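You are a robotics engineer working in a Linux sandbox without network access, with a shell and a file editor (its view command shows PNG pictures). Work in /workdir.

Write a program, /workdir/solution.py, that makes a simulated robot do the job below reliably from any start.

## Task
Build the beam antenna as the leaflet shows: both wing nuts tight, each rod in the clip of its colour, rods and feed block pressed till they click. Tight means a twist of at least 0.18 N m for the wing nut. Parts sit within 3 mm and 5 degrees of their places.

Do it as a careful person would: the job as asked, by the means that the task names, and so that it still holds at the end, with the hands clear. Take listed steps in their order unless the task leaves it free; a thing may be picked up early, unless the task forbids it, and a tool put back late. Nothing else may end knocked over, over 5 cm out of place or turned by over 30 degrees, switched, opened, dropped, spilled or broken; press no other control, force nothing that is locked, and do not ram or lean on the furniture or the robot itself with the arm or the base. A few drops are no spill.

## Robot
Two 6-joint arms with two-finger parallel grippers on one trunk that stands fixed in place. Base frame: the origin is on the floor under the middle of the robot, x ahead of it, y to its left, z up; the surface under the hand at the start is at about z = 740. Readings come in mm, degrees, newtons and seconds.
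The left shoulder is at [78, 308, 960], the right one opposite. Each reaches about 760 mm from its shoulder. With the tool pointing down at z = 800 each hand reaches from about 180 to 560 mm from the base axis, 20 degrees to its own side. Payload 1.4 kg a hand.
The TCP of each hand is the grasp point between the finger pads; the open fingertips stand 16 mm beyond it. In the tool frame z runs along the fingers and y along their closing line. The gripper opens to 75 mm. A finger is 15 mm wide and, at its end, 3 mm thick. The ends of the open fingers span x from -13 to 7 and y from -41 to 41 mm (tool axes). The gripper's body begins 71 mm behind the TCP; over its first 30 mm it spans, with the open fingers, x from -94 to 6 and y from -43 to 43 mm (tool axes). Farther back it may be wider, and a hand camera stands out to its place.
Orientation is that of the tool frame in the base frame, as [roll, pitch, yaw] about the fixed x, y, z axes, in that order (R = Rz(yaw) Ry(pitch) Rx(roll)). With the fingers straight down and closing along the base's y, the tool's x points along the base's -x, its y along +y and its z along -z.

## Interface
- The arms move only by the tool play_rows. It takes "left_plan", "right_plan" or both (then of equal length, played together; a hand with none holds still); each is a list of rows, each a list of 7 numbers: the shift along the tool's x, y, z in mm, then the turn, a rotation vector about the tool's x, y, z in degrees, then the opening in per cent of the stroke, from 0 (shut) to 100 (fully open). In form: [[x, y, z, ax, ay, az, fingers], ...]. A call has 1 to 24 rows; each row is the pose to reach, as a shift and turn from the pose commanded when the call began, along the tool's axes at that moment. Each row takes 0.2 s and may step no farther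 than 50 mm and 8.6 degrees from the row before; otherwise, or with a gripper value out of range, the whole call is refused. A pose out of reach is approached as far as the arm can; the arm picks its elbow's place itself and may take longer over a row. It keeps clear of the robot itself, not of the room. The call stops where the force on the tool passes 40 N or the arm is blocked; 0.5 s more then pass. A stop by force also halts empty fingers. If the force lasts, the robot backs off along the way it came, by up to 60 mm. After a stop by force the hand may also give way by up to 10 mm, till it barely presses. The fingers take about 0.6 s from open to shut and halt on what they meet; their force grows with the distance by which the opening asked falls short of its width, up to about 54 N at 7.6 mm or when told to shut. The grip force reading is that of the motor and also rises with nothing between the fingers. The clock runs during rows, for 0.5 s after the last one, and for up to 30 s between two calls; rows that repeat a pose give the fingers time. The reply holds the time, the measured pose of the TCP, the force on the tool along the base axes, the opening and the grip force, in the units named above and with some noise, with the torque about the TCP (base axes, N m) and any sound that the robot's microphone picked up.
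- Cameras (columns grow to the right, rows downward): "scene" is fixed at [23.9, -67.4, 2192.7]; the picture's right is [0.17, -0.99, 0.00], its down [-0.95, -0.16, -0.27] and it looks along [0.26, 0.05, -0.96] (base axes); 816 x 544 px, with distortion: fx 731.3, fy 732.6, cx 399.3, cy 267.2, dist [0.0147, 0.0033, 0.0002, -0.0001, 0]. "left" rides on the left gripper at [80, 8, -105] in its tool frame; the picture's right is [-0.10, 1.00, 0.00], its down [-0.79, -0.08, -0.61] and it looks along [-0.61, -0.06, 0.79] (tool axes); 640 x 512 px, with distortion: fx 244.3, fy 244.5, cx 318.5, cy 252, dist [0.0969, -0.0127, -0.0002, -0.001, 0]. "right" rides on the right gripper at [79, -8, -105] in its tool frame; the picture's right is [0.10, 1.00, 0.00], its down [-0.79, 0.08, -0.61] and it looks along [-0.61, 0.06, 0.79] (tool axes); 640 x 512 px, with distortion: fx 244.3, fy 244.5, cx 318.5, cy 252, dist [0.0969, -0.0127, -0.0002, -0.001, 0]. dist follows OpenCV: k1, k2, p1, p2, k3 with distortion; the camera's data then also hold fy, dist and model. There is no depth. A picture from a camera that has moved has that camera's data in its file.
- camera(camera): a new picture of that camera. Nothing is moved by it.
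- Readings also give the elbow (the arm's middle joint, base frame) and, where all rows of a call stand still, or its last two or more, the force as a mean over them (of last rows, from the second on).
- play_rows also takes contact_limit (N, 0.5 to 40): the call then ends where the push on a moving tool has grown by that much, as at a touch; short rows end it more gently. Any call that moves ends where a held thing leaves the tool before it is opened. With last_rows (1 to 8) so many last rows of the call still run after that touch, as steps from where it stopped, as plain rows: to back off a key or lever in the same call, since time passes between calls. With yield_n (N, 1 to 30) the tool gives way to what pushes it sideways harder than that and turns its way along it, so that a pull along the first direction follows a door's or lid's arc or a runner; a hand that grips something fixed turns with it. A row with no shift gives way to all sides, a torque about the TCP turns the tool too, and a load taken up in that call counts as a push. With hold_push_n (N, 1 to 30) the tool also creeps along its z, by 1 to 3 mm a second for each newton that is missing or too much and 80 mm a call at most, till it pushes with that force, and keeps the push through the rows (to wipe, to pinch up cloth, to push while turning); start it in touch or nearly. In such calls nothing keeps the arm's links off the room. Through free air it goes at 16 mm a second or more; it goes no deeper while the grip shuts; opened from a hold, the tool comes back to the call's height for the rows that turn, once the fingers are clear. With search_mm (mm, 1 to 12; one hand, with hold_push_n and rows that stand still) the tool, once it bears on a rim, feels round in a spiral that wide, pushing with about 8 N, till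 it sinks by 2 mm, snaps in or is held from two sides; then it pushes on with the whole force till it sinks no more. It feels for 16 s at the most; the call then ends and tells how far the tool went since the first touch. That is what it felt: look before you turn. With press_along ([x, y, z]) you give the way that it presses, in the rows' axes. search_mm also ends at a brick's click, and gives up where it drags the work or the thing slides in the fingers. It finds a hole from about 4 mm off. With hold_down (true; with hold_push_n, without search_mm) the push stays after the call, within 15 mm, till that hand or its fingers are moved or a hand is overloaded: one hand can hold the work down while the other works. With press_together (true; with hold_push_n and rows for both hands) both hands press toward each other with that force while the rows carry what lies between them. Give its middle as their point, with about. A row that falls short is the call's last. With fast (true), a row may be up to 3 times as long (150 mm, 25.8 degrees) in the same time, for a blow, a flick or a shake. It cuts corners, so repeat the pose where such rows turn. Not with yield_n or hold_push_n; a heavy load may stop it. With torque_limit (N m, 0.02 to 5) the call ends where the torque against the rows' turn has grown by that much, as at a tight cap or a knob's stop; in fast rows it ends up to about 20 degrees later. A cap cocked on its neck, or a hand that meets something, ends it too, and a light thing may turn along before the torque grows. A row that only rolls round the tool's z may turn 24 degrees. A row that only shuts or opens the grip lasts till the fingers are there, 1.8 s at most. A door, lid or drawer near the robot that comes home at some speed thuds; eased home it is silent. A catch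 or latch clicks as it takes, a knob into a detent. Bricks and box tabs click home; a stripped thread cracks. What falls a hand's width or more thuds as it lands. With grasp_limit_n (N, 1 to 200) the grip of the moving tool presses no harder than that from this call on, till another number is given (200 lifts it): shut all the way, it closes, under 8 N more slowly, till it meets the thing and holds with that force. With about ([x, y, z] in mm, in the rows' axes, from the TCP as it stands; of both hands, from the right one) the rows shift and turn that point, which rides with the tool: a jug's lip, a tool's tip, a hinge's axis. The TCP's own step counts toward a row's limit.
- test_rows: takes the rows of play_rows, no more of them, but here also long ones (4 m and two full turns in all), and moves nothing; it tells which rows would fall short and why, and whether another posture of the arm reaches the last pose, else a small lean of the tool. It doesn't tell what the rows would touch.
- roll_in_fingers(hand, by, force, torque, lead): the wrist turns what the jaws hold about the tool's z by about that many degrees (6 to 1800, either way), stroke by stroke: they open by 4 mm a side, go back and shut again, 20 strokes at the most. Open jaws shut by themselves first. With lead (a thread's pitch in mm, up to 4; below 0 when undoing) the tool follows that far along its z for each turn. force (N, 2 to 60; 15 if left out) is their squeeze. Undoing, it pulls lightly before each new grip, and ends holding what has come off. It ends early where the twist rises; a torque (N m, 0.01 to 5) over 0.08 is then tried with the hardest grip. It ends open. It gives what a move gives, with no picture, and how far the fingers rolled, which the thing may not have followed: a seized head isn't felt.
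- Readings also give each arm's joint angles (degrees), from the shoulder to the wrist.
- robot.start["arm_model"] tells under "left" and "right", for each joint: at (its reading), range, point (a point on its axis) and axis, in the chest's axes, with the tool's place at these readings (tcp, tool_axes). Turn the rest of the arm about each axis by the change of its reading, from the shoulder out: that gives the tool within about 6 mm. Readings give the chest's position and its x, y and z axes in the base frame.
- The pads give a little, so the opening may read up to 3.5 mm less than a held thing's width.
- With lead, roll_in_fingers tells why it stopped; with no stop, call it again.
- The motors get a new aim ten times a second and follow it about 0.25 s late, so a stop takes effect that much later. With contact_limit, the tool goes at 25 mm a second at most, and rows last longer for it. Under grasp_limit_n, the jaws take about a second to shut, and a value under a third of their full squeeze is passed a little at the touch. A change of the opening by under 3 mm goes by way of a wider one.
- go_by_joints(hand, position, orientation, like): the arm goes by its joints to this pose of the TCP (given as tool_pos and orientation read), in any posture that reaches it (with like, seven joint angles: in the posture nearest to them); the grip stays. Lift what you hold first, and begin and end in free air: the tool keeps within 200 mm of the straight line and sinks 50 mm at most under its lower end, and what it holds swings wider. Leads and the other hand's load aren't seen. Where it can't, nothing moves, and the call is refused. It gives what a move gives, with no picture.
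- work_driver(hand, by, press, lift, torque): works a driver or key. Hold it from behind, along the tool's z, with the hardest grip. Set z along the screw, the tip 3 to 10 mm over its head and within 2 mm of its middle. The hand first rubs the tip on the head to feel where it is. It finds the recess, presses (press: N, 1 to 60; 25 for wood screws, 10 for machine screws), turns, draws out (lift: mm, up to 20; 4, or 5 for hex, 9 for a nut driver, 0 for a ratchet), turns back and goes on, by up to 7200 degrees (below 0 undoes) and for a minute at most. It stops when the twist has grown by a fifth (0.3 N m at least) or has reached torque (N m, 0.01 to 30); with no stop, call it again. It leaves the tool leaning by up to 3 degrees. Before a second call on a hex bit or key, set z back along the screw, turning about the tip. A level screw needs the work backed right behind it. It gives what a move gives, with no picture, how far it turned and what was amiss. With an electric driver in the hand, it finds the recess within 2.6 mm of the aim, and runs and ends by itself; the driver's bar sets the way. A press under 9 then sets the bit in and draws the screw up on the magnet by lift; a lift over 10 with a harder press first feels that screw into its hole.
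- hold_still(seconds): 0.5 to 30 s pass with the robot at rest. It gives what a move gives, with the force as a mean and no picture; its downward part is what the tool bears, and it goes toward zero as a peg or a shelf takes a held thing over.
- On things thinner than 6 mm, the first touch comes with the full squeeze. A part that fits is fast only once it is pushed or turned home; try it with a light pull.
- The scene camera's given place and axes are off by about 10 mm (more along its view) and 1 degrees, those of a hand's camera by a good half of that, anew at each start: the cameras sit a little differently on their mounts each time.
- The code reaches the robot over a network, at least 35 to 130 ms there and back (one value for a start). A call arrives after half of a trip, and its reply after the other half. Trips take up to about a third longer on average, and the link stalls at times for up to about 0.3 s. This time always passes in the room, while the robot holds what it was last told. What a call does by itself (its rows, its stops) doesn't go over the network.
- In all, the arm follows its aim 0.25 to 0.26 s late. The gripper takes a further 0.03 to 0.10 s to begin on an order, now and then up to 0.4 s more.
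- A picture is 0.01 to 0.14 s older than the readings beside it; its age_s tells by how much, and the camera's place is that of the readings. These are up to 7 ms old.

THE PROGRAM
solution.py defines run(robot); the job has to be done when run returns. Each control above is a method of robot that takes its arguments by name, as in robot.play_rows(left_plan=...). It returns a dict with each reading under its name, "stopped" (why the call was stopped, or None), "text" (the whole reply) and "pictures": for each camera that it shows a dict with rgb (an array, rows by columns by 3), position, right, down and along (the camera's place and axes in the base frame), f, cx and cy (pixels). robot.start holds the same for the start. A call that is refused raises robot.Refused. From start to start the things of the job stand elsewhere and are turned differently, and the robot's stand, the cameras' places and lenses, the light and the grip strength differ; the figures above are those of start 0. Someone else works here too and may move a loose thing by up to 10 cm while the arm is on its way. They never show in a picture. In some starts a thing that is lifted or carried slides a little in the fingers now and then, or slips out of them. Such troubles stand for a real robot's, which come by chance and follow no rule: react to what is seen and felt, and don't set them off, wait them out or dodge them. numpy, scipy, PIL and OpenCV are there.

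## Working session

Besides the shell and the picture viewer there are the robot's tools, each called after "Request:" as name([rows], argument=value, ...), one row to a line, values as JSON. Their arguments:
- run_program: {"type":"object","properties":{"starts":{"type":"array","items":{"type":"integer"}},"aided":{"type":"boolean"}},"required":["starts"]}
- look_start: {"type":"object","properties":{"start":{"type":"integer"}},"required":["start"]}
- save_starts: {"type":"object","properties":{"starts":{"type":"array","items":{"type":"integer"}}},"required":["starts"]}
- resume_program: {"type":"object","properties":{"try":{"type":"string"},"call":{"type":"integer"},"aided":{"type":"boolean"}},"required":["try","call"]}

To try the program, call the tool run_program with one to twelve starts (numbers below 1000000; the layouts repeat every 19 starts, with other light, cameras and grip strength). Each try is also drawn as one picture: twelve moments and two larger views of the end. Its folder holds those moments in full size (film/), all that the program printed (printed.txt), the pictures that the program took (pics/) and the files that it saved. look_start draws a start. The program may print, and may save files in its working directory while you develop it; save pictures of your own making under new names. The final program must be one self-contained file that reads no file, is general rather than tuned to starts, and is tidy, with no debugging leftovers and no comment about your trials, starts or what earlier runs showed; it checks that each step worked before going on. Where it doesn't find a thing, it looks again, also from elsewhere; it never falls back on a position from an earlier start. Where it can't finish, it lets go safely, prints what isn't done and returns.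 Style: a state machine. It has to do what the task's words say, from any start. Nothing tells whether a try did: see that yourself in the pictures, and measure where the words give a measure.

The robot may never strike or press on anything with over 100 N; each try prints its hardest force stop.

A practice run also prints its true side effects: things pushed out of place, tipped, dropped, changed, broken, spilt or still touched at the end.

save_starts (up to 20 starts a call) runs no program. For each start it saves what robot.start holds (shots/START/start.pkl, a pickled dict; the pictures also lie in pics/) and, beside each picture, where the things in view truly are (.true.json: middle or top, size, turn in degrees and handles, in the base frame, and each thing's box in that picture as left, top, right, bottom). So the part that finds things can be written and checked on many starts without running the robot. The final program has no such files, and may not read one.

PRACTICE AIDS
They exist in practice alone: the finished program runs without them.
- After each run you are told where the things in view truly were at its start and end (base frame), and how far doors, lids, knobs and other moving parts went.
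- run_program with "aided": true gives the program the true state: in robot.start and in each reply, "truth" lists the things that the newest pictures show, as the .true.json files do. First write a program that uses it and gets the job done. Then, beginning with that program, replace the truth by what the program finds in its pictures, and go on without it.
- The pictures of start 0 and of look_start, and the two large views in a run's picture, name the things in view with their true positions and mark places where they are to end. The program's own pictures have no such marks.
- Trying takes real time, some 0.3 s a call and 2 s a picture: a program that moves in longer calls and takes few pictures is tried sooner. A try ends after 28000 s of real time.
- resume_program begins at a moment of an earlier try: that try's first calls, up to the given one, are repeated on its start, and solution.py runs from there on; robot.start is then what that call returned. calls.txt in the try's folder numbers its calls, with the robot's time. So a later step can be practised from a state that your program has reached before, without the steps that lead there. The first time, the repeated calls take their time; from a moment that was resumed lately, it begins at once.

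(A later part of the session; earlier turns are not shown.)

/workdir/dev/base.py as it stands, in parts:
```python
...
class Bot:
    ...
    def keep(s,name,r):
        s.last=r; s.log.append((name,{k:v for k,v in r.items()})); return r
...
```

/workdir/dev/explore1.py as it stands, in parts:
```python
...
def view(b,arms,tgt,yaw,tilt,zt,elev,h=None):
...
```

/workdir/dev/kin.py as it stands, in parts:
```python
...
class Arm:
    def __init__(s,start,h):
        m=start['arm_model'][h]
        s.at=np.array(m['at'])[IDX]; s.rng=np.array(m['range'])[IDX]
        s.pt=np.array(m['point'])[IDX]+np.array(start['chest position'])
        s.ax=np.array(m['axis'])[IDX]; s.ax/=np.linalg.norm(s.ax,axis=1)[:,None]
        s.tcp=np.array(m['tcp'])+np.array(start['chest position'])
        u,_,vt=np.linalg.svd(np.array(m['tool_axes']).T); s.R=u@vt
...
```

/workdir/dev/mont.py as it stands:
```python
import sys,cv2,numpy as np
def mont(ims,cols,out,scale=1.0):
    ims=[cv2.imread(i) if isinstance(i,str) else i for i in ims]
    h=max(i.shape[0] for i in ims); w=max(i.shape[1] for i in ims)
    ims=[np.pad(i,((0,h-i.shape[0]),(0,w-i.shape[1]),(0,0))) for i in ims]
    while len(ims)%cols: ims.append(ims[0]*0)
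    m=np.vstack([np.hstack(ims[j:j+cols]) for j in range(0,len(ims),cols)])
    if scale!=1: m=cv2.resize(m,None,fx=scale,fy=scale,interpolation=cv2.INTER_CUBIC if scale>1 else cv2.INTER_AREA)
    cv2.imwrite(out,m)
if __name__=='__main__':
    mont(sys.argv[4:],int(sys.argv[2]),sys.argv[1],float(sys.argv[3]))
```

View /workdir/v/a.png

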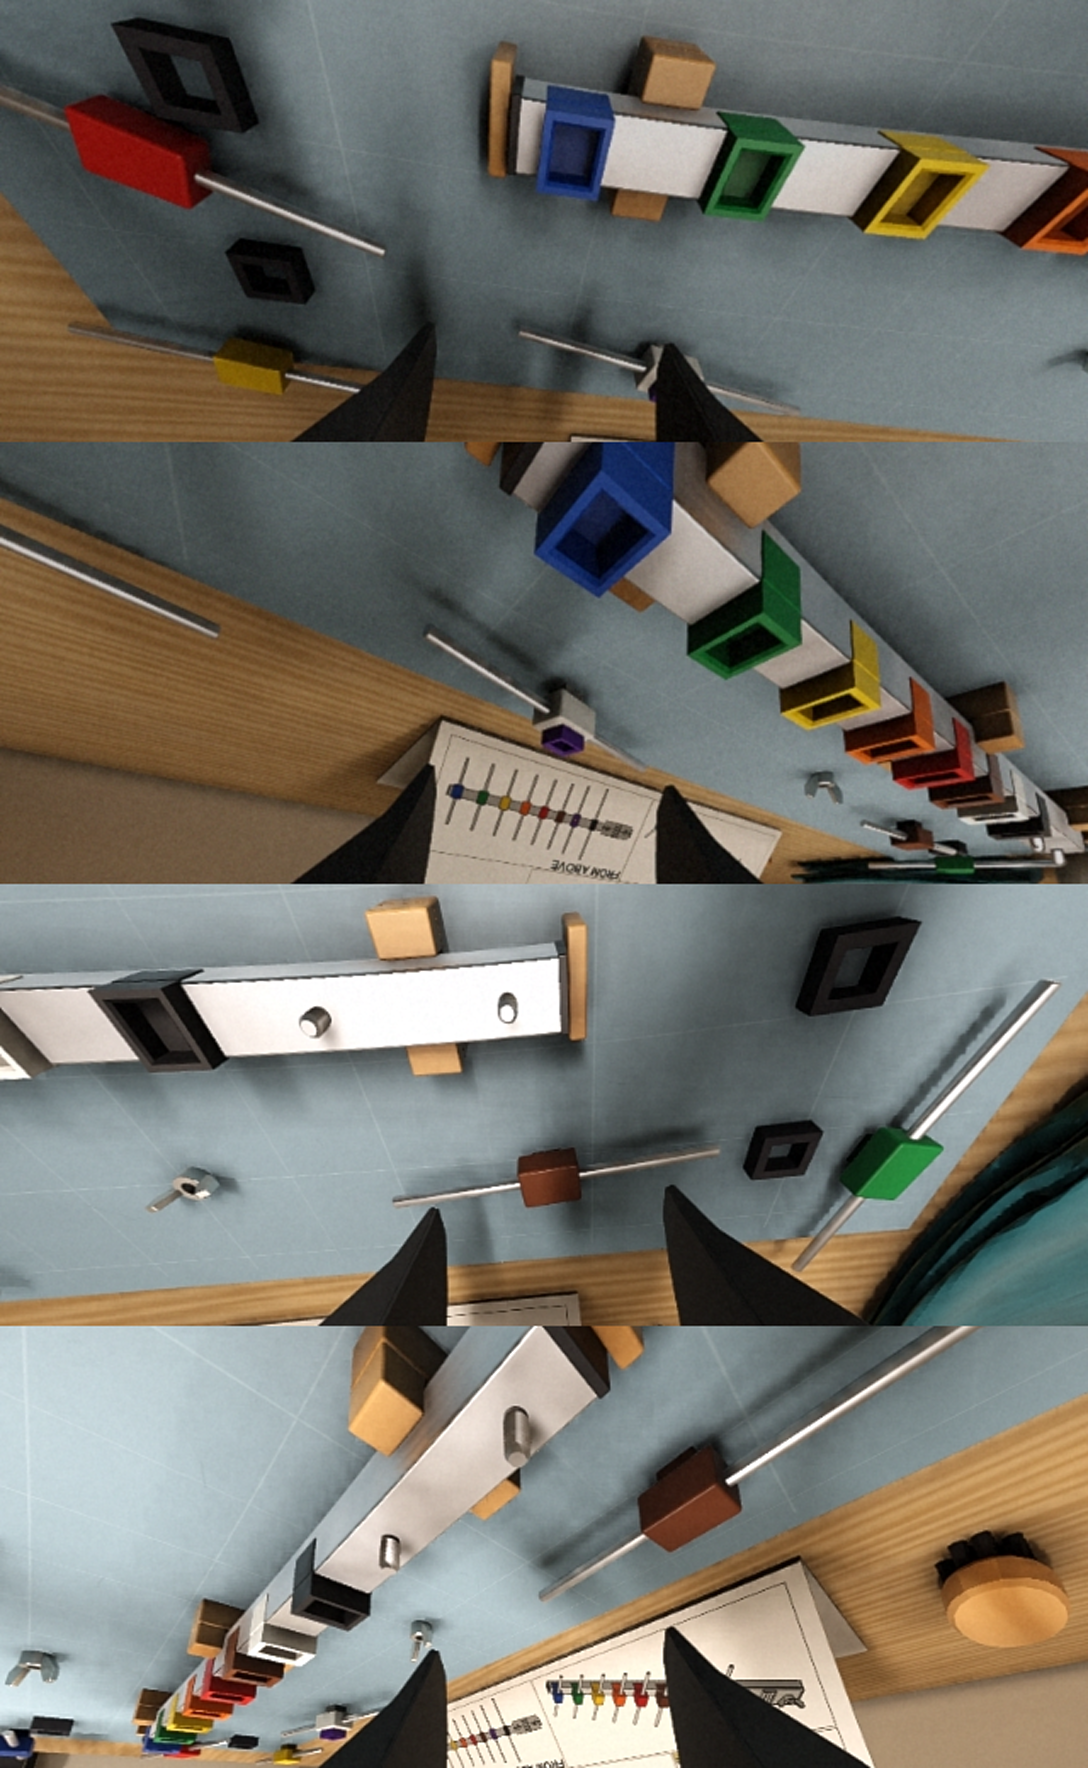

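```bash
cd /workdir; mkdir -p src; cat > src/a_geometry.py <<'E'
"""Builds the beam antenna of the leaflet with a two-armed robot.

Lengths are in mm and angles in degrees; a pose is a 4 x 4 matrix in the base frame.
"""
import itertools

import cv2
import numpy as np
from scipy.spatial import ConvexHull
from scipy.spatial.transform import Rotation

cv2.setNumThreads(1)

# ---------------------------------------------------------------------------- poses

X, Y, Z = np.eye(3)


def unit(v):
    return v / np.maximum(np.linalg.norm(v, axis=-1, keepdims=True), 1e-9)


def norm(v):
    return float(np.linalg.norm(v))


def cross(a, b):
    return a[..., [1, 2, 0]] * b[..., [2, 0, 1]] - a[..., [2, 0, 1]] * b[..., [1, 2, 0]]


def turn(vector, about=None):
    """The turn by a rotation vector, about the origin or a point."""
    T = np.eye(4)
    T[:3, :3] = cv2.Rodrigues(np.radians(np.array(vector, float)))[0]
    if about is not None:
        T[:3, 3] = about - T[:3, :3] @ about
    return T


def shift(*v):
    T = np.eye(4)
    T[:3, 3] = v if len(v) == 3 else v[0]
    return T


def frame(x, z, origin=(0, 0, 0)):
    """The pose with this z axis and an x axis as near to x as it can be."""
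    z = unit(np.array(z, float))
    y = unit(cross(z, np.array(x, float)))
    T = shift(origin)
    T[:3, :3] = np.column_stack([cross(y, z), y, z])
    return T


def inverse(T):
    out = np.eye(4)
    out[:3, :3] = T[:3, :3].T
    out[:3, 3] = -T[:3, :3].T @ T[:3, 3]
    return out


def carry(T, points):
    return np.asarray(points, float) @ T[:3, :3].T + T[:3, 3]


def rotvec(T):
    return np.degrees(Rotation.from_matrix(T[:3, :3]).as_rotvec())


def angle(a, b):
    return float(np.degrees(np.arccos(np.clip(unit(a) @ unit(b), -1, 1))))


def heading(v):
    return float(np.degrees(np.arctan2(v[1], v[0])))


def difference(A, B):
    """The shift and the turn (base axes) that take pose B to pose A."""
    return np.r_[A[:3, 3] - B[:3, 3], rotvec(A @ inverse(B))]


def nudge(T, step):
    """Pose T shifted and turned about its own origin: the reverse of difference."""
    return shift(step[:3]) @ turn(step[3:], T[:3, 3]) @ T


def blend(A, B, share):
    return nudge(A, share * difference(B, A))


E
cat > src/b_shapes.py <<'E'
# ---------------------------------------------------------------------------- shapes

SHARP, CONCAVE, ROUND_LEFT, ROUND_RIGHT = range(4)


class Shape:
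    """A rigid thing made of convex solids, with points sampled along its edges."""

    def __init__(self, spacing=2.0):
        self.spacing = spacing
        self.rows, self.solids, self.corners, self.tags, self.names = [], [], [], [], []

    def edge(self, a, b, n1, n2, tag, radius=0.0, kind=SHARP, count=None):
        a, b = np.array(a, float), np.array(b, float)
        count = count or max(1, round(norm(b - a) / self.spacing))
        for share in (np.arange(count) + 0.5) / count:
            self.rows.append(np.r_[a + share * (b - a), unit(b - a), n1, n2, radius, kind, len(self.solids)])
            self.tags.append(tag)

    def solid(self, corners, tag):
        planes = np.unique(ConvexHull(corners).equations.round(6), axis=0)
        self.solids.append(planes)
        self.corners.append(np.array(corners, float))
        self.names.append(tag)

    def box(self, low, high, tag, radius=0.0, edges=True, foot=True):
        span = np.array([low, high], float)
        inner = span + [[radius], [-radius]]
        for k in range(3 if edges else 0):
            i, j = (k + 1) % 3, (k + 2) % 3
            for si, sj in itertools.product((0, 1), repeat=2):
                ends = inner.copy()
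                ends[:, i], ends[:, j] = inner[si, i], inner[sj, j]
                n1, n2 = np.eye(3)[i] * (2 * si - 1), np.eye(3)[j] * (2 * sj - 1)
                if foot or min(n1[2], n2[2]) >= 0:
                    self.edge(*ends, n1, n2, tag, radius)
        self.solid(list(itertools.product(*span.T)), tag)

    def socket(self, middle, outer, inner, low, high, tag):
        """Four walls round an upright rectangular hole."""
        at = np.array([*middle, 0.0])
        for k, side in itertools.product((0, 1), (-1, 1)):
            out, along = np.eye(3)[k] * side, np.eye(3)[1 - k]
            for half, n in ((outer, out), (inner, -out)):
                mid = at + out * half[k] + Z * high
                self.edge(mid - along * half[1 - k], mid + along * half[1 - k], n, Z, tag)
            mid = at + out * outer[k] + Z * low
            self.edge(mid - along * outer[1 - k], mid + along * outer[1 - k], out, -Z, tag)
            across = along * side * (1 - 2 * k)
            post = at + out * outer[k] + across * outer[1 - k]
            self.edge(post + Z * low, post + Z * high, out, across, tag)
            self.solid([at + out * depth + along * outer[1 - k] * s + Z * z
                        for depth in (inner[k], outer[k]) for s in (-1, 1) for z in (low, high)], tag)

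    def circle(self, middle, axis, radius, tag, hole=False):
        T = frame(X if abs(axis[0]) < 0.9 else Y, axis)
        count = max(10, round(2 * np.pi * radius / self.spacing))
        for t in np.arange(count) * 2 * np.pi / count:
            out = T[:3, :2] @ [np.cos(t), np.sin(t)]
            point, along = middle + radius * out, cross(axis, out)
            self.edge(point - along, point + along, -out if hole else out, axis, tag, count=1)

    def cylinder(self, a, b, radius, tag, rims=(True, True), count=None):
        a, b = np.array(a, float), np.array(b, float)
        axis = unit(b - a)
        for kind in (ROUND_LEFT, ROUND_RIGHT):
            self.edge(a, b, axis, axis, tag, radius, kind, count)
        for end, out, shown in zip((a, b), (-axis, axis), rims):
            if shown:
                self.circle(end, out, radius, tag)
        T = frame(X if abs(axis[0]) < 0.9 else Y, axis)
        ring = [radius * T[:3, :2] @ [np.cos(t), np.sin(t)] for t in np.arange(8) * np.pi / 4]
        self.solid([end + r for end in (a, b) for r in ring], tag)

    def plate(self, outline, half, tag, shown):
        """A convex outline in the x-z plane, thick along y; shown lists the sides that are edges."""
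        points = np.array([[x, 0, z] for x, z in outline], float)
        sides = [(points[i], points[(i + 1) % len(points)]) for i in range(len(points))]
        normals = [unit(cross(b - a, Y)) for a, b in sides]
        normals = [n * np.sign(n @ (a - points.mean(0))) for n, (a, _) in zip(normals, sides)]
        for i in shown:
            a, b = sides[i]
            for s in (-1, 1):
                self.edge(a + s * half * Y, b + s * half * Y, normals[i], s * Y, tag)
            if (i + 1) % len(points) in shown:
                self.edge(b - half * Y, b + half * Y, normals[i], normals[(i + 1) % len(points)], tag)
        self.solid([p + s * half * Y for p in points for s in (-1, 1)], tag)

    def done(self):
        rows = np.array(self.rows)
        self.point, self.along, self.n1, self.n2 = (rows[:, i:i + 3] for i in (0, 3, 6, 9))
        self.radius, self.kind = rows[:, 12], rows[:, 13]
        self.tags = np.array(self.tags)
        self.planes = np.vstack(self.solids)
        self.first = np.cumsum([0] + [len(s) for s in self.solids[:-1]])
        self.hull = np.vstack(self.corners)
        return self

    def outline(self, eye):
        """Where the edge samples show from the eye, which of them face it, and which bound the shape."""
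        sight = self.point - eye
        front1, front2 = (sight * self.n1).sum(1) < 0, (sight * self.n2).sum(1) < 0
        aside, out = unit(cross(self.along, sight)), unit(self.n1 + self.n2)
        curved = self.kind >= ROUND_LEFT
        side = np.where(curved, np.where(self.kind == ROUND_LEFT, 1, -1), np.sign((aside * out).sum(1)))
        rim = curved | (front1 != front2)
        points = self.point + self.radius[:, None] * np.where(rim[:, None], aside * side[:, None], out)
        return points, rim | front1, rim

    def hides(self, eye, points, depth=0.35):
        """Which points lie behind or inside this shape, seen from the eye."""
        normals = self.planes[:, :3].astype(np.float32)
        start = (normals @ eye + self.planes[:, 3] + depth).astype(np.float32)
        rate = (points - eye).astype(np.float32) @ normals.T
        rate[np.abs(rate) < 1e-6] = 1e-6
        meet = -start / rate
        enter = np.maximum.reduceat(np.where(rate < 0, meet, 0), self.first, axis=1)
        leave = np.minimum.reduceat(np.where(rate > 0, meet, 1), self.first, axis=1)
        return (enter < leave).any(1)


E
cat > src/c_views.py <<'E'
# ---------------------------------------------------------------------------- pictures


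class View:
    """One picture with its lens and the best known pose of its camera."""

    def __init__(self, picture):
        self.rgb = np.ascontiguousarray(picture["rgb"], np.uint8)
        self.lens = np.array([[picture["f"], 0, picture["cx"]],
                              [0, picture.get("fy", picture["f"]), picture["cy"]], [0, 0, 1]])
        self.dist = np.array(picture.get("dist", [0] * 5), float)
        self.pose = frame(picture["right"], picture["along"], picture["position"])
        self.blind = np.zeros(self.rgb.shape[:2], bool)
        self.smooth = None

    def tones(self):
        """The picture on a scale on which shade and light show edges alike."""
        if self.smooth is None:
            self.smooth = np.log(cv2.GaussianBlur(self.rgb.astype(np.float32), (0, 0), 0.6) + 30)
        return self.smooth

    def pixels(self, points):
        local = (points - self.pose[:3, 3]) @ self.pose[:3, :3]
        depth = np.maximum(local[..., 2], 1e-3)
        x, y = local[..., 0] / depth, local[..., 1] / depth
        k1, k2, p1, p2, k3 = self.dist
        r2 = np.minimum(x * x + y * y, 3.0)
        scale = 1 + r2 * (k1 + r2 * (k2 + r2 * k3))
        u = x * scale + p2 * r2 + 2 * x * np.clip(p1 * y + p2 * x, -0.01, 0.01)
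        v = y * scale + p1 * r2 + 2 * y * np.clip(p1 * y + p2 * x, -0.01, 0.01)
        return np.clip(np.stack([u, v], -1) * self.lens[[0, 1], [0, 1]] + self.lens[:2, 2], -9000, 9000)

    def rays(self, pixels):
        flat = cv2.undistortPoints(np.array(pixels, float).reshape(-1, 1, 2), self.lens, self.dist)[:, 0]
        return unit(np.c_[flat, np.ones(len(flat))]) @ self.pose[:3, :3].T

    def on_level(self, pixels, z):
        rays = self.rays(pixels)
        return self.pose[:3, 3] + rays * ((z - self.pose[2, 3]) / np.minimum(rays[:, 2:], -1e-3))

    def shows(self, pixels, margin=3):
        high, wide = self.blind.shape
        u, v = np.rint(pixels).astype(int).T
        inside = (u >= margin) & (u < wide - margin) & (v >= margin) & (v < high - margin)
        return inside & ~self.blind[v.clip(0, high - 1), u.clip(0, wide - 1)]

    def sample(self, image, pixels):
        grid = pixels.astype(np.float32).reshape(len(pixels), -1, 2)
        values = cv2.remap(image, grid, None, cv2.INTER_LINEAR, borderMode=cv2.BORDER_REPLICATE)
        return values.reshape(*pixels.shape[:-1], -1)

    def visible(self, shape, pose, others=(), most=None):
        """The indices of a shape's edge samples that this picture should show."""
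        eye = carry(inverse(pose), self.pose[:3, 3])
        local, facing, _ = shape.outline(eye)
        points = carry(pose, local)
        index = np.flatnonzero(facing & self.shows(self.pixels(points)))
        if most and len(index) > most:
            nearness = np.cumsum(1 / np.linalg.norm(local[index] - eye, axis=1) ** 2)
            index = index[np.unique(np.searchsorted(nearness, np.linspace(0, nearness[-1], most, endpoint=False)))]
        for other, place in ((shape, pose), *others):
            if len(index):
                back = inverse(place)
                index = index[~other.hides(carry(back, self.pose[:3, 3]), carry(back, points[index]))]
        return index

    def edges(self, shape, pose, index, reach):
        """Looks across these edge samples for steps in the picture.

        Gives their points, the pixels that each moves across its edge per mm, and the offsets and
        strengths of the steps nearby.
        """
        points = carry(pose, shape.outline(carry(inverse(pose), self.pose[:3, 3]))[0][index])
        pixel = self.pixels(points)
        slopes = (self.pixels(points[:, None] + 0.1 * np.eye(3)) - pixel[:, None]) / 0.1
        along = unit(np.einsum("nk,nki->ni", shape.along[index] @ pose[:3, :3].T, slopes))
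        across = along[:, ::-1] * [1, -1]
        steps = np.arange(-reach - 1, reach + 1.1, 0.5)
        grid = (pixel[:, None, None] + steps[:, None, None] * across[:, None, None]
                + np.array([-1.0, 0, 1])[:, None] * along[:, None, None])
        profile = self.sample(self.tones(), grid).mean(2)
        change = profile[:, 2:] - profile[:, :-2]
        grey = change.mean(2)
        size = np.sqrt(grey ** 2 + 3 * ((change - grey[..., None]) ** 2).sum(2))
        before, middle, after = size[:, :-2], size[:, 1:-1], size[:, 2:]
        peak = (middle >= before) & (middle > after)
        offset = steps[2:-2] + 0.25 * (after - before) / np.maximum(2 * middle - before - after, 1e-6)
        strength = np.where(peak, middle ** 3 / (middle ** 3 + 0.055 ** 3), 0)
        best = np.argsort(-strength * np.exp(-0.5 * (steps[2:-2] / reach) ** 2), axis=1)[:, :4]
        pick = lambda a: np.take_along_axis(a, best, 1)
        return points, np.einsum("nki,ni->nk", slopes, across), pick(offset).clip(-99, 99), pick(strength)


def match(offsets, strengths, expected, spread):
    """The step that each edge sample most likely belongs to, and how far that can be trusted."""
    likely = strengths * np.exp(-0.5 * ((offsets - expected[:, None]) / spread) ** 2)
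    total = likely.sum(1)
    return (likely * offsets).sum(1) / (total + 1e-9), total / (total + 0.25)


def fit(shape, pose, views, doubt, reaches=(6, 3, 2), others=(), prior=None, most=None):
    """Moves a shape till its edges lie on those of the pictures.

    doubt gives how far off the prior pose may be: six standard deviations, or their covariance.
    Gives the pose, the share of its edges that were found, and the information matrix of the match.
    """
    prior = pose if prior is None else prior
    stiffness = np.linalg.inv(doubt) if np.ndim(doubt) == 2 else np.diag(1 / np.square(doubt))
    found, information = 0.0, np.zeros((6, 6))
    for reach in reaches:
        seen = [(view, view.visible(shape, pose, others, most)) for view in views]
        seen = [view.edges(shape, pose, index, reach) for view, index in seen if len(index)]
        if sum(len(s[0]) for s in seen) < 8:
            return pose, 0.0, np.zeros((6, 6))
        points, slopes, offsets, strengths = (np.concatenate(part) for part in zip(*seen))
        J = np.c_[slopes, np.radians(cross(points - pose[:3, 3], slopes))]
        step, away = np.zeros(6), difference(pose, prior)
        for spread in np.geomspace(reach / 2, max(0.6, reach / 5), 6):
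            target, trust = match(offsets, strengths, J @ step, spread)
            weight = trust / (1 + spread ** 2)
            information = J.T @ (J * weight[:, None])
            step = np.linalg.solve(information + stiffness, J.T @ (weight * target) - stiffness @ away)
        pose = nudge(pose, step)
        found = float((strengths * np.exp(-0.5 * ((offsets - (J @ step)[:, None]) / 0.8) ** 2)).max(1).mean())
    return pose, found, information


E
cat > dev/load.py <<'E'
import os
os.environ.setdefault('OPENBLAS_NUM_THREADS','1')
import glob as _g, pickle, json, time, sys
for _f in sorted(_g.glob('/workdir/src/*.py')): exec(compile(open(_f).read(),_f,'exec'))
np.set_printoptions(precision=2,suppress=True,linewidth=170)
from mont import mont
def draw(view,items,scale=2,crop=None,others=(),gain=1.0):
    im=cv2.cvtColor(view.rgb,cv2.COLOR_RGB2BGR)
    if gain!=1: im=(255*(im/255.)**(1/gain)).astype(np.uint8)
    x0,y0,x1,y1=crop or (0,0,im.shape[1],im.shape[0])
    im=cv2.warpAffine(im,np.array([[scale,0,-x0*scale+(scale-1)/2],[0,scale,-y0*scale+(scale-1)/2]],float),(int((x1-x0)*scale),int((y1-y0)*scale)),flags=cv2.INTER_CUBIC)
    for k,(s,T) in enumerate(items):
        i=view.visible(s,T,[o for o in list(items)+list(others) if o[1] is not T])
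        P=carry(T,s.outline(carry(inverse(T),view.pose[:3,3]))[0][i])
        for u,v in (view.pixels(P)-[x0,y0]+.5)*scale-.5:
            cv2.circle(im,(int(u*8),int(v*8)),7,[(255,0,255),(0,255,0),(0,255,255),(0,0,255),(255,255,0)][k%5],-1,cv2.LINE_AA,3)
    return im
def around(view,p,r=50):
    u,v=view.pixels(np.array([p],float))[0]; return (int(u-r),int(v-r),int(u+r),int(v+r))
def logviews(run):
    log=pickle.load(open(f'/workdir/runs/{run}/log.pkl','rb')); out=[]; last=None
    for n,r in log:
        if n=='pic':
            for c,p in r['pictures'].items():
                v=View(p); v.hand=c; v.reading=last; v.given=v.pose.copy(); out.append(v)
        elif 'left_tool_pos' in r: last=r
    return out
E
cd dev; python3 - <<'E'
from load import *
st=pickle.load(open('../shots/0/start.pkl','rb'))
v=View(st['pictures']['scene'])
def crop(p): return (np.array(p,float)+.5)/3.5-.5+[190,150]
corn=crop([[141,50],[7,583],[1541,265]])
W=np.array([[145,430,752],[-195,430,752],[145,-430,752]])+[460,-30,0]
P=np.vstack([crop([[262,163],[237,272],[212,384],[185,497],[1383,338],[1372,452]]),corn])
W=np.vstack([np.array([[80,338,763],[10,338,763],[-60,338,763],[-130,338,763],[80,-338,763],[10,-338,763]])+[460,-30,0],W]).astype(float)
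ok,r,t=cv2.solvePnP(W,P,v.lens,v.dist,cv2.Rodrigues(inverse(v.pose)[:3,:3])[0],inverse(v.pose)[:3,3].copy(),True)
T=np.eye(4);T[:3,:3]=cv2.Rodrigues(r)[0];T[:3,3]=t.ravel(); print(difference(inverse(T),v.pose)); v.pose=inverse(T); print((v.pixels(W)-P).T)
for n,p,z in [('stud',[427,303],792),('stud',[524,321],792),('k',[598,335],795),('w',[688,349],795),('br',[759,359],795),('r',[835,371],795),('o',[914,383],795),('y',[997,394],795),('post',[474,345],778),('post',[484,292],778),('post',[793,398],778),('stop',[393,283],778),('stop',[387,333],778),('rail',[488,540],760),('rail',[479,605],760),('rail',[555,541],760),('rail',[541,614],760),('peg',[697,604],758),('peg',[825,625],758),('hold',[1000,652],763)]:
    print(n,v.on_level([crop(p)],z)[0]-[460,-30,0])
E
```

```text
[-11.16   5.61   7.57  -0.03  -0.91  -0.51]
[[ 0.11  0.05 -0.2  -0.09 -0.09 -0.09  0.11  0.1   0.12]
 [ 0.07 -0.1  -0.31  0.03  0.03 -0.3  -0.1   0.43  0.24]]
stud [ -0.03 217.82 792.  ]
stud [ -1.62 160.25 792.  ]
k [ -3.95 116.12 795.  ]
w [ -3.81  63.43 795.  ]
br [ -3.07  22.07 795.  ]
r [ -3.06 -22.22 795.  ]
o [ -2.77 -68.09 795.  ]
y [  -1.51 -116.02  795.  ]
post [-16.45 188.2  778.  ]
post [ 16.58 188.64 778.  ]
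post [-17.88  -0.53 778.  ]
stop [ 13.31 242.42 778.  ]
stop [-17.53 239.72 778.  ]
rail [-125.76  160.44  760.  ]
rail [-164.17  158.28  760.  ]
rail [-120.03  122.14  760.  ]
rail [-163.54  122.24  760.  ]
peg [-142.79   35.1   758.  ]
peg [-142.9   -39.36  758.  ]
hold [-143.12 -140.1   763.  ]
```

```bash
cd /workdir/dev; cat > ba.py <<'E'
from load import *
COL='black white brown red orange yellow green blue'.split()
P0=dict(bw=9.5,bz0=766,bz1=785,by0=-234,by1=234,cx=10.5,cy=8,ix=7.5,iy=5,cz=794,sk=776,
 s0=218,s1=161,sz=797,sr=3,c0=116,c1=64,c2=22,c3=-22,c4=-68,c5=-116,c6=-166,c7=-218,
 p0=188,p1=0,p2=-188,px0=11,px1=22,py=8,pz=778,e0=238,e1=243,ex=16,ez=778,
 hx=12,hy=12,hix=7.5,hiy=5,hz=763,hY=338,h0=-130,h3=80,fx=-143,fy=-140,r0=159,r1=122,rw=4,rx0=-164,rx1=-122,rz=760,g0=35,g1=-39,gx=-143,gr=2,gz=758)
def fixture(p,sp=None):
    g=type('P',(),p); s=Shape(2.5); n=0
    class S(Shape):
        def edge(s,a,b,n1,n2,tag,radius=0.,kind=SHARP,count=None):
            if sp is not None: count=sp[len(s.counts)]
            k=len(s.rows); Shape.edge(s,a,b,n1,n2,tag,radius,kind,count); s.counts.append(len(s.rows)-k)
        def circle(s,middle,axis,radius,tag,hole=False):
            o=s.spacing; s.spacing=99; Shape.circle(s,middle,axis,radius,tag,hole); s.spacing=o
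    s=S(2.5); s.counts=[]
    s.box((-g.bw,g.by0,g.bz0),(g.bw,g.by1,g.bz1),'boom')
    for i,c in enumerate(COL):
        y=p[f'c{i}']; s.socket((0,y),(g.cx,g.cy),(g.ix,g.iy),g.bz1,g.cz,c)
        for sg in(-1,1):
            s.edge((sg*g.cx,y-g.cy,g.sk),(sg*g.cx,y+g.cy,g.sk),sg*X,-Z,c)
            for t in(-1,1): s.edge((sg*g.cx,y+t*g.cy,g.sk),(sg*g.cx,y+t*g.cy,g.bz1),sg*X,t*Y,c)
            s.box((min(sg*g.bw,sg*g.cx)-.01,y-g.cy,g.sk),(max(sg*g.bw,sg*g.cx)+.01,y+g.cy,g.bz1),c,edges=False)
    for y in(g.s0,g.s1): s.cylinder((0,y,g.bz1),(0,y,g.sz),g.sr,'stud',(False,True))
    for y in(g.p0,g.p1,g.p2):
        s.box((g.px0,y-g.py,752),(g.px1,y+g.py,g.pz),'post',.8); s.box((-g.px1,y-g.py,752),(-g.px0,y+g.py,g.pz),'post',.8)
    s.box((-g.ex,g.e0,752),(g.ex,g.e1,g.ez),'stop',.8); s.box((-g.ex,-g.e1,752),(g.ex,-g.e0,g.ez),'stop',.8)
    for m in [(x,y) for x in np.linspace(g.h0,g.h3,4) for y in(-g.hY,g.hY)]: s.socket(m,(g.hx,g.hy),(g.hix,g.hiy),752,g.hz,'holder')
    for y in(g.r0,g.r1): s.box((g.rx0,y-g.rw,752),(g.rx1,y+g.rw,g.rz),'rail',.8)
    for y in(g.g0,g.g1): s.cylinder((g.gx,y,752),(g.gx,y,g.gz),g.gr,'peg',(False,True))
    s.socket((g.fx,g.fy),(p.get('fhx',12),p.get('fhy',10)),(p.get('fix',7),p.get('fiy',4)),752,p.get('fz',763),'fholder')
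    s.spacing=8; s.box((-195,-430,740),(145,430,752),'board',foot=False)
    return s.done()
def refit(view,shape,pose,sig,reaches):
    c=view.pose[:3,3]+view.pose[:3,2]*100; r=pose[:3,3]-c
    A=np.eye(6); A[:3,3:]=np.radians(np.cross(np.eye(3),r).T)
    T,f,H=fit(shape,pose,[view],A@np.diag(np.square(sig))@A.T,reaches,most=700)
    view.pose=pose@inverse(T)@view.pose; return f
def blind(v):
    m=np.zeros(v.blind.shape,np.uint8)
    pts=np.array([[255,205],[110,350],[180,512],[520,512],[590,350],[395,195],[380,205],[395,330],[275,330],[272,205]])
    if v.hand=='right': pts=np.array([[250,200],[70,370],[140,512],[480,512],[550,370],[395,205],[375,205],[380,330],[255,330],[265,205]])
    cv2.fillPoly(m,[pts],1); v.blind=m>0
if __name__=='__main__':
    vs=logviews('005_start0')+logviews('004_start0')[:4]; F=fixture(P0); B=shift(460,-30,0)
    for v in vs:
        blind(v); best=None
        for d in itertools.product((-3,0,3),(-3,0,3)):
            v.pose=v.given@turn([*d,0]); f=refit(v,F,B,[8,8,8,4,4,4],(20,12,8,5,3))
            if best is None or f>best[0]: best=(f,v.pose)
        v.pose=best[1]; print(v.hand,round(best[0],2),difference(v.pose,v.given))
    pickle.dump([v.pose for v in vs],open('poses0.pkl','wb'))
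    mont([draw(vs[i],[(F,B)],1.3,(0,0,640,290)) for i in(0,4,7,15,16,21,22,25)],2,'../v/a.png')
E
time python3 ba.py
```

```text
right 0.57 [ 6.62 -5.58 -4.28 -1.42  0.75  1.08]
right 0.55 [ 6.76 -8.04 -6.66 -2.63  0.13  0.74]
right 0.55 [ 8.83 -2.69 -2.15 -2.32  0.59  0.39]
right 0.57 [ 8.86 -2.31 -3.35 -1.55  0.08  0.73]
right 0.59 [ 5.41 -6.06 -2.45 -0.62  1.21  1.49]
right 0.5 [  2.86 -11.03  -8.38  -1.51  -0.97   1.7 ]
right 0.57 [10.74  0.05 -2.96 -1.42  0.98  1.1 ]
right 0.6 [ 7.29  2.02 -3.73 -0.98  0.21  0.78]
right 0.57 [ 5.83 -0.22 -1.41 -1.12  1.5   1.  ]
right 0.56 [ 5.99 -5.26 -1.93 -1.78  1.68  0.47]
right 0.46 [ 3.83  1.85 -2.56 -1.58 -0.02  0.26]
right 0.53 [ 7.87 -0.04 -3.34 -0.54  0.61  0.82]
right 0.88 [-1.06 -1.74 -0.22 -1.42  0.72  1.1 ]
right 0.7 [ 7.75 -2.97 -1.58 -1.56  1.29  0.61]
right 0.66 [ 4.18  2.14 -3.3  -0.84 -0.07  0.75]
right 0.54 [ 4.34 -1.49 -1.76 -0.96  1.48  1.  ]
right 0.54 [ 6.12  0.42 -3.73 -1.28  0.53  0.71]
right 0.49 [ 5.17 -5.27 -2.38 -1.36  1.22  0.94]
right 0.61 [ 7.66 -2.94 -4.37 -1.78  0.51  0.5 ]
right 0.5 [ 3.38 -1.52 -2.13 -3.58  0.93  0.23]
right 0.53 [ 8.3  -4.35 -4.26 -2.36  0.47  0.38]
left 0.62 [ 9.63 -3.    7.02  1.65  3.57  1.22]
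left 0.66 [-0.12 -3.87  3.64  1.65  3.48  1.11]
left 0.61 [ 9.67 -2.18  5.12  2.63  3.06  1.06]
left 0.63 [ 1.68 -0.39  2.4   2.44  3.01  1.3 ]
left 0.58 [3.49 1.27 0.54 3.25 2.66 1.16]
left 0.57 [12.06 -3.65  6.4   1.95  3.02  0.86]
left 0.64 [13.09 -3.4   6.2   2.18  3.25  1.03]
left 0.6 [ 7.48 -1.05  3.87  2.01  3.52  1.18]
left 0.58 [8.92 0.64 2.42 3.01 2.84 1.07]
real	0m17.847s
user	0m17.171s
sys	0m0.304s
```

View /workdir/v/a.png

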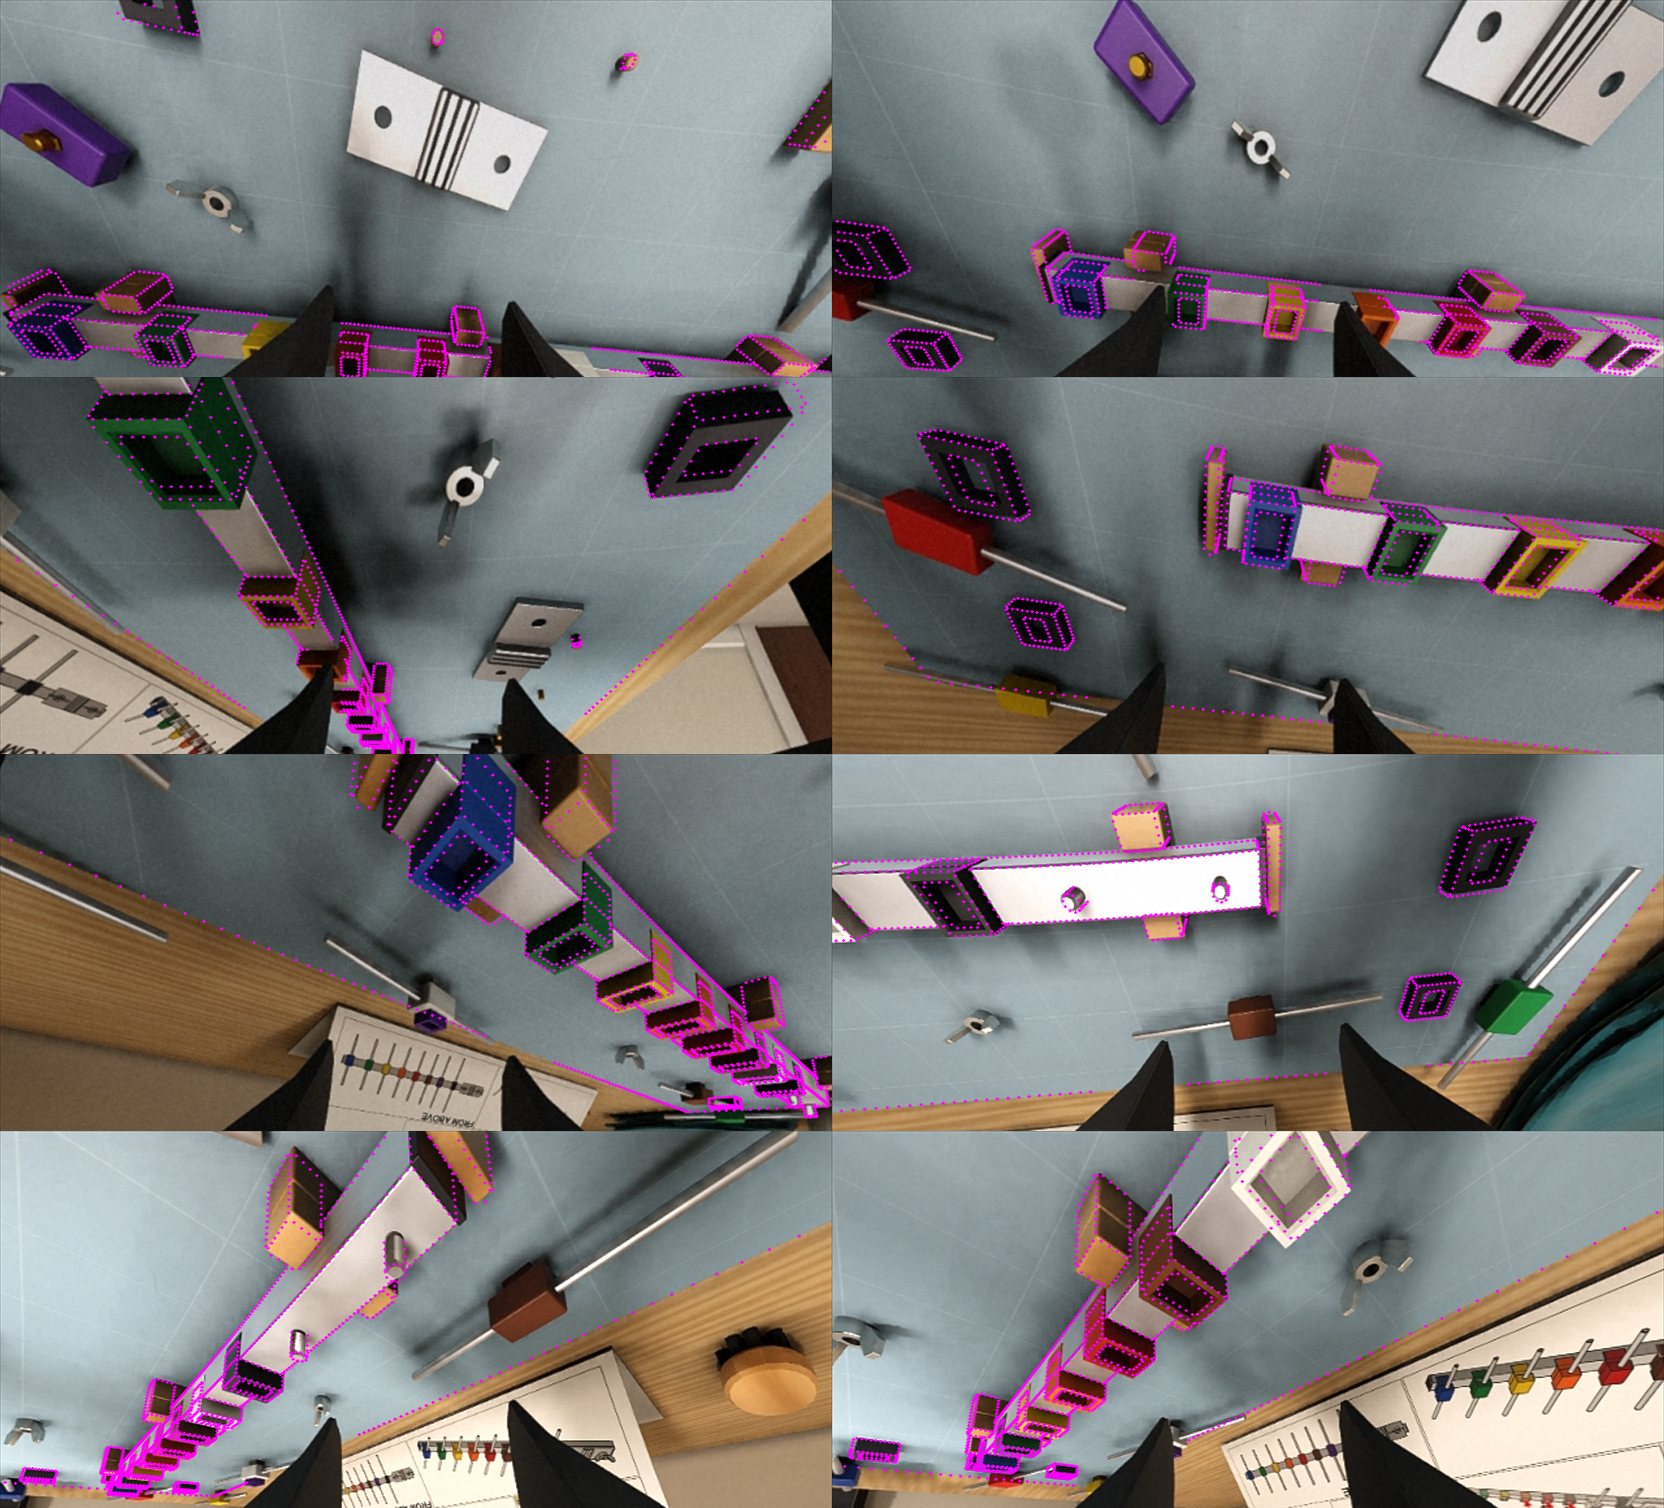

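```bash
cd /workdir/dev; cat > ba2.py <<'E'
from ba import *
def bundle(build,p,groups,free,reaches,movecam=True,sigp=2.,camsig=(8,8,8,4,4,4),objsig=None):
    """groups: list of (views,pose,others)"""
    p=dict(p); p_init=dict(p)
    for reach in reaches:
        F=build(p); sp=F.counts
        D=[build({**p,k:p[k]+.01},sp) for k in free]
        blocks=[]
        for gi,(vs,B,oth) in enumerate(groups):
            rows=[]
            for v in vs:
                i=v.visible(F,B,oth,most=900)
                if len(i)<10: continue
                P,g,off,st=v.edges(F,B,i,reach); eye=carry(inverse(B),v.pose[:3,3])
                Js=np.stack([((carry(B,d.outline(eye)[0][i])-P)*g).sum(1)/.01 for d in D],1).clip(-30,30)
                if movecam:
                    Jc=-np.c_[g,np.radians(cross(P-v.pose[:3,3],g))]; blocks.append([v,Js,Jc,off,st,np.zeros(6)])
                else: rows.append((Js,np.c_[g,np.radians(cross(P-B[:3,3],g))],off,st))
            if rows: blocks.append([gi,*[np.concatenate(x) for x in zip(*rows)],np.zeros(6)])
        ds=np.zeros(len(free)); S=np.diag(1/np.square(camsig if movecam else objsig))
        for spread in np.geomspace(reach/2,max(.5,reach/5),6):
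            H=np.eye(len(free))/sigp**2; b=np.array([p_init[k]-p[k] for k in free])/sigp**2; keep=[]
            for v,Js,Jc,off,st,dc in blocks:
                t,w=match(off,st,Js@ds+Jc@dc,spread)
                C=np.linalg.inv(Jc.T@(Jc*w[:,None])+S); E=Js.T@(Jc*w[:,None]); bc=Jc.T@(w*t)
                H+=Js.T@(Js*w[:,None])-E@C@E.T; b+=Js.T@(w*t)-E@C@bc; keep.append((C,E,bc))
            ds=np.linalg.solve(H,b)
            for bl,(C,E,bc) in zip(blocks,keep): bl[5]=C@(bc-E.T@ds)
        for bl in blocks:
            if movecam: bl[0].pose=nudge(bl[0].pose,bl[5])
            else: groups[bl[0]][1][:]=nudge(groups[bl[0]][1],bl[5])
        for k,d in zip(free,ds): p[k]+=d
        print(reach,np.mean([(st*np.exp(-.5*((off-(Js@ds+Jc@dc)[:,None])/.8)**2)).max(1).mean() for v,Js,Jc,off,st,dc in blocks]).round(3),end='; ')
    sd=np.sqrt(np.diag(np.linalg.inv(H)))
    print(); print(' '.join(f'{k}={p[k]:.2f}'+(f'({s:.1f})' if s>.15 else '') for k,s in zip(free,sd)))
    return p
if __name__=='__main__':
    vs=logviews('005_start0')+logviews('004_start0')[:4]; B=shift(460,-30,0)
    for v,T in zip(vs,pickle.load(open('poses0.pkl','rb'))): v.pose=T; blind(v)
    p=dict(P0,fhx=12,fhy=10,fix=7,fiy=4,fz=763)
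    free=[k for k in p if k not in('hY','h0','h3')]
    p=bundle(fixture,p,[(vs,B,())],free,(6,6,5,5,4,4,3,3,2,2))
    pickle.dump(p,open('p1.pkl','wb')); pickle.dump([v.pose for v in vs],open('poses1.pkl','wb'))
    F=fixture(p)
    mont([draw(vs[i],[(F,B)],2.5,c,gain=1.4) for i,c in((7,(0,0,320,200)),(15,(250,0,570,200)),(16,(250,0,570,200)),(21,(50,0,370,200)),(22,(150,0,470,200)),(24,(150,0,470,200)))],2,'../v/a.png')
E
time python3 ba2.py
```

```text
6 0.699; 6 0.739; 5 0.755; 5 0.759; 4 0.764; 4 0.765; 3 0.768; 3 0.767; 2 0.77; 2 0.771; 
bw=9.56 bz0=765.71 bz1=785.68 by0=-234.24 by1=234.29 cx=10.14 cy=9.22 ix=7.05 iy=5.98 cz=794.27 sk=771.80 s0=217.73 s1=159.77 sz=797.22 sr=2.60 c0=115.99 c1=63.99 c2=21.90 c3=-22.20 c4=-68.18 c5=-116.19 c6=-166.09 c7=-218.02 p0=189.05 p1=-0.15 p2=-191.04 px0=10.91 px1=21.73 py=9.04 pz=777.50 e0=237.44 e1=243.51 ex=14.64 ez=777.13 hx=11.14 hy=12.11 hix=6.81 hiy=7.83 hz=763.51 fx=-142.92 fy=-140.07 r0=157.89(0.2) r1=122.09(0.2) rw=5.09 rx0=-164.89 rx1=-121.32 rz=765.28 g0=34.91(0.2) g1=-40.07(0.2) gx=-143.07 gr=2.21 gz=759.77(0.2) fhx=11.20 fhy=9.16 fix=6.80 fiy=4.72 fz=763.59
real	1m3.503s
user	1m2.337s
sys	0m0.597s
```

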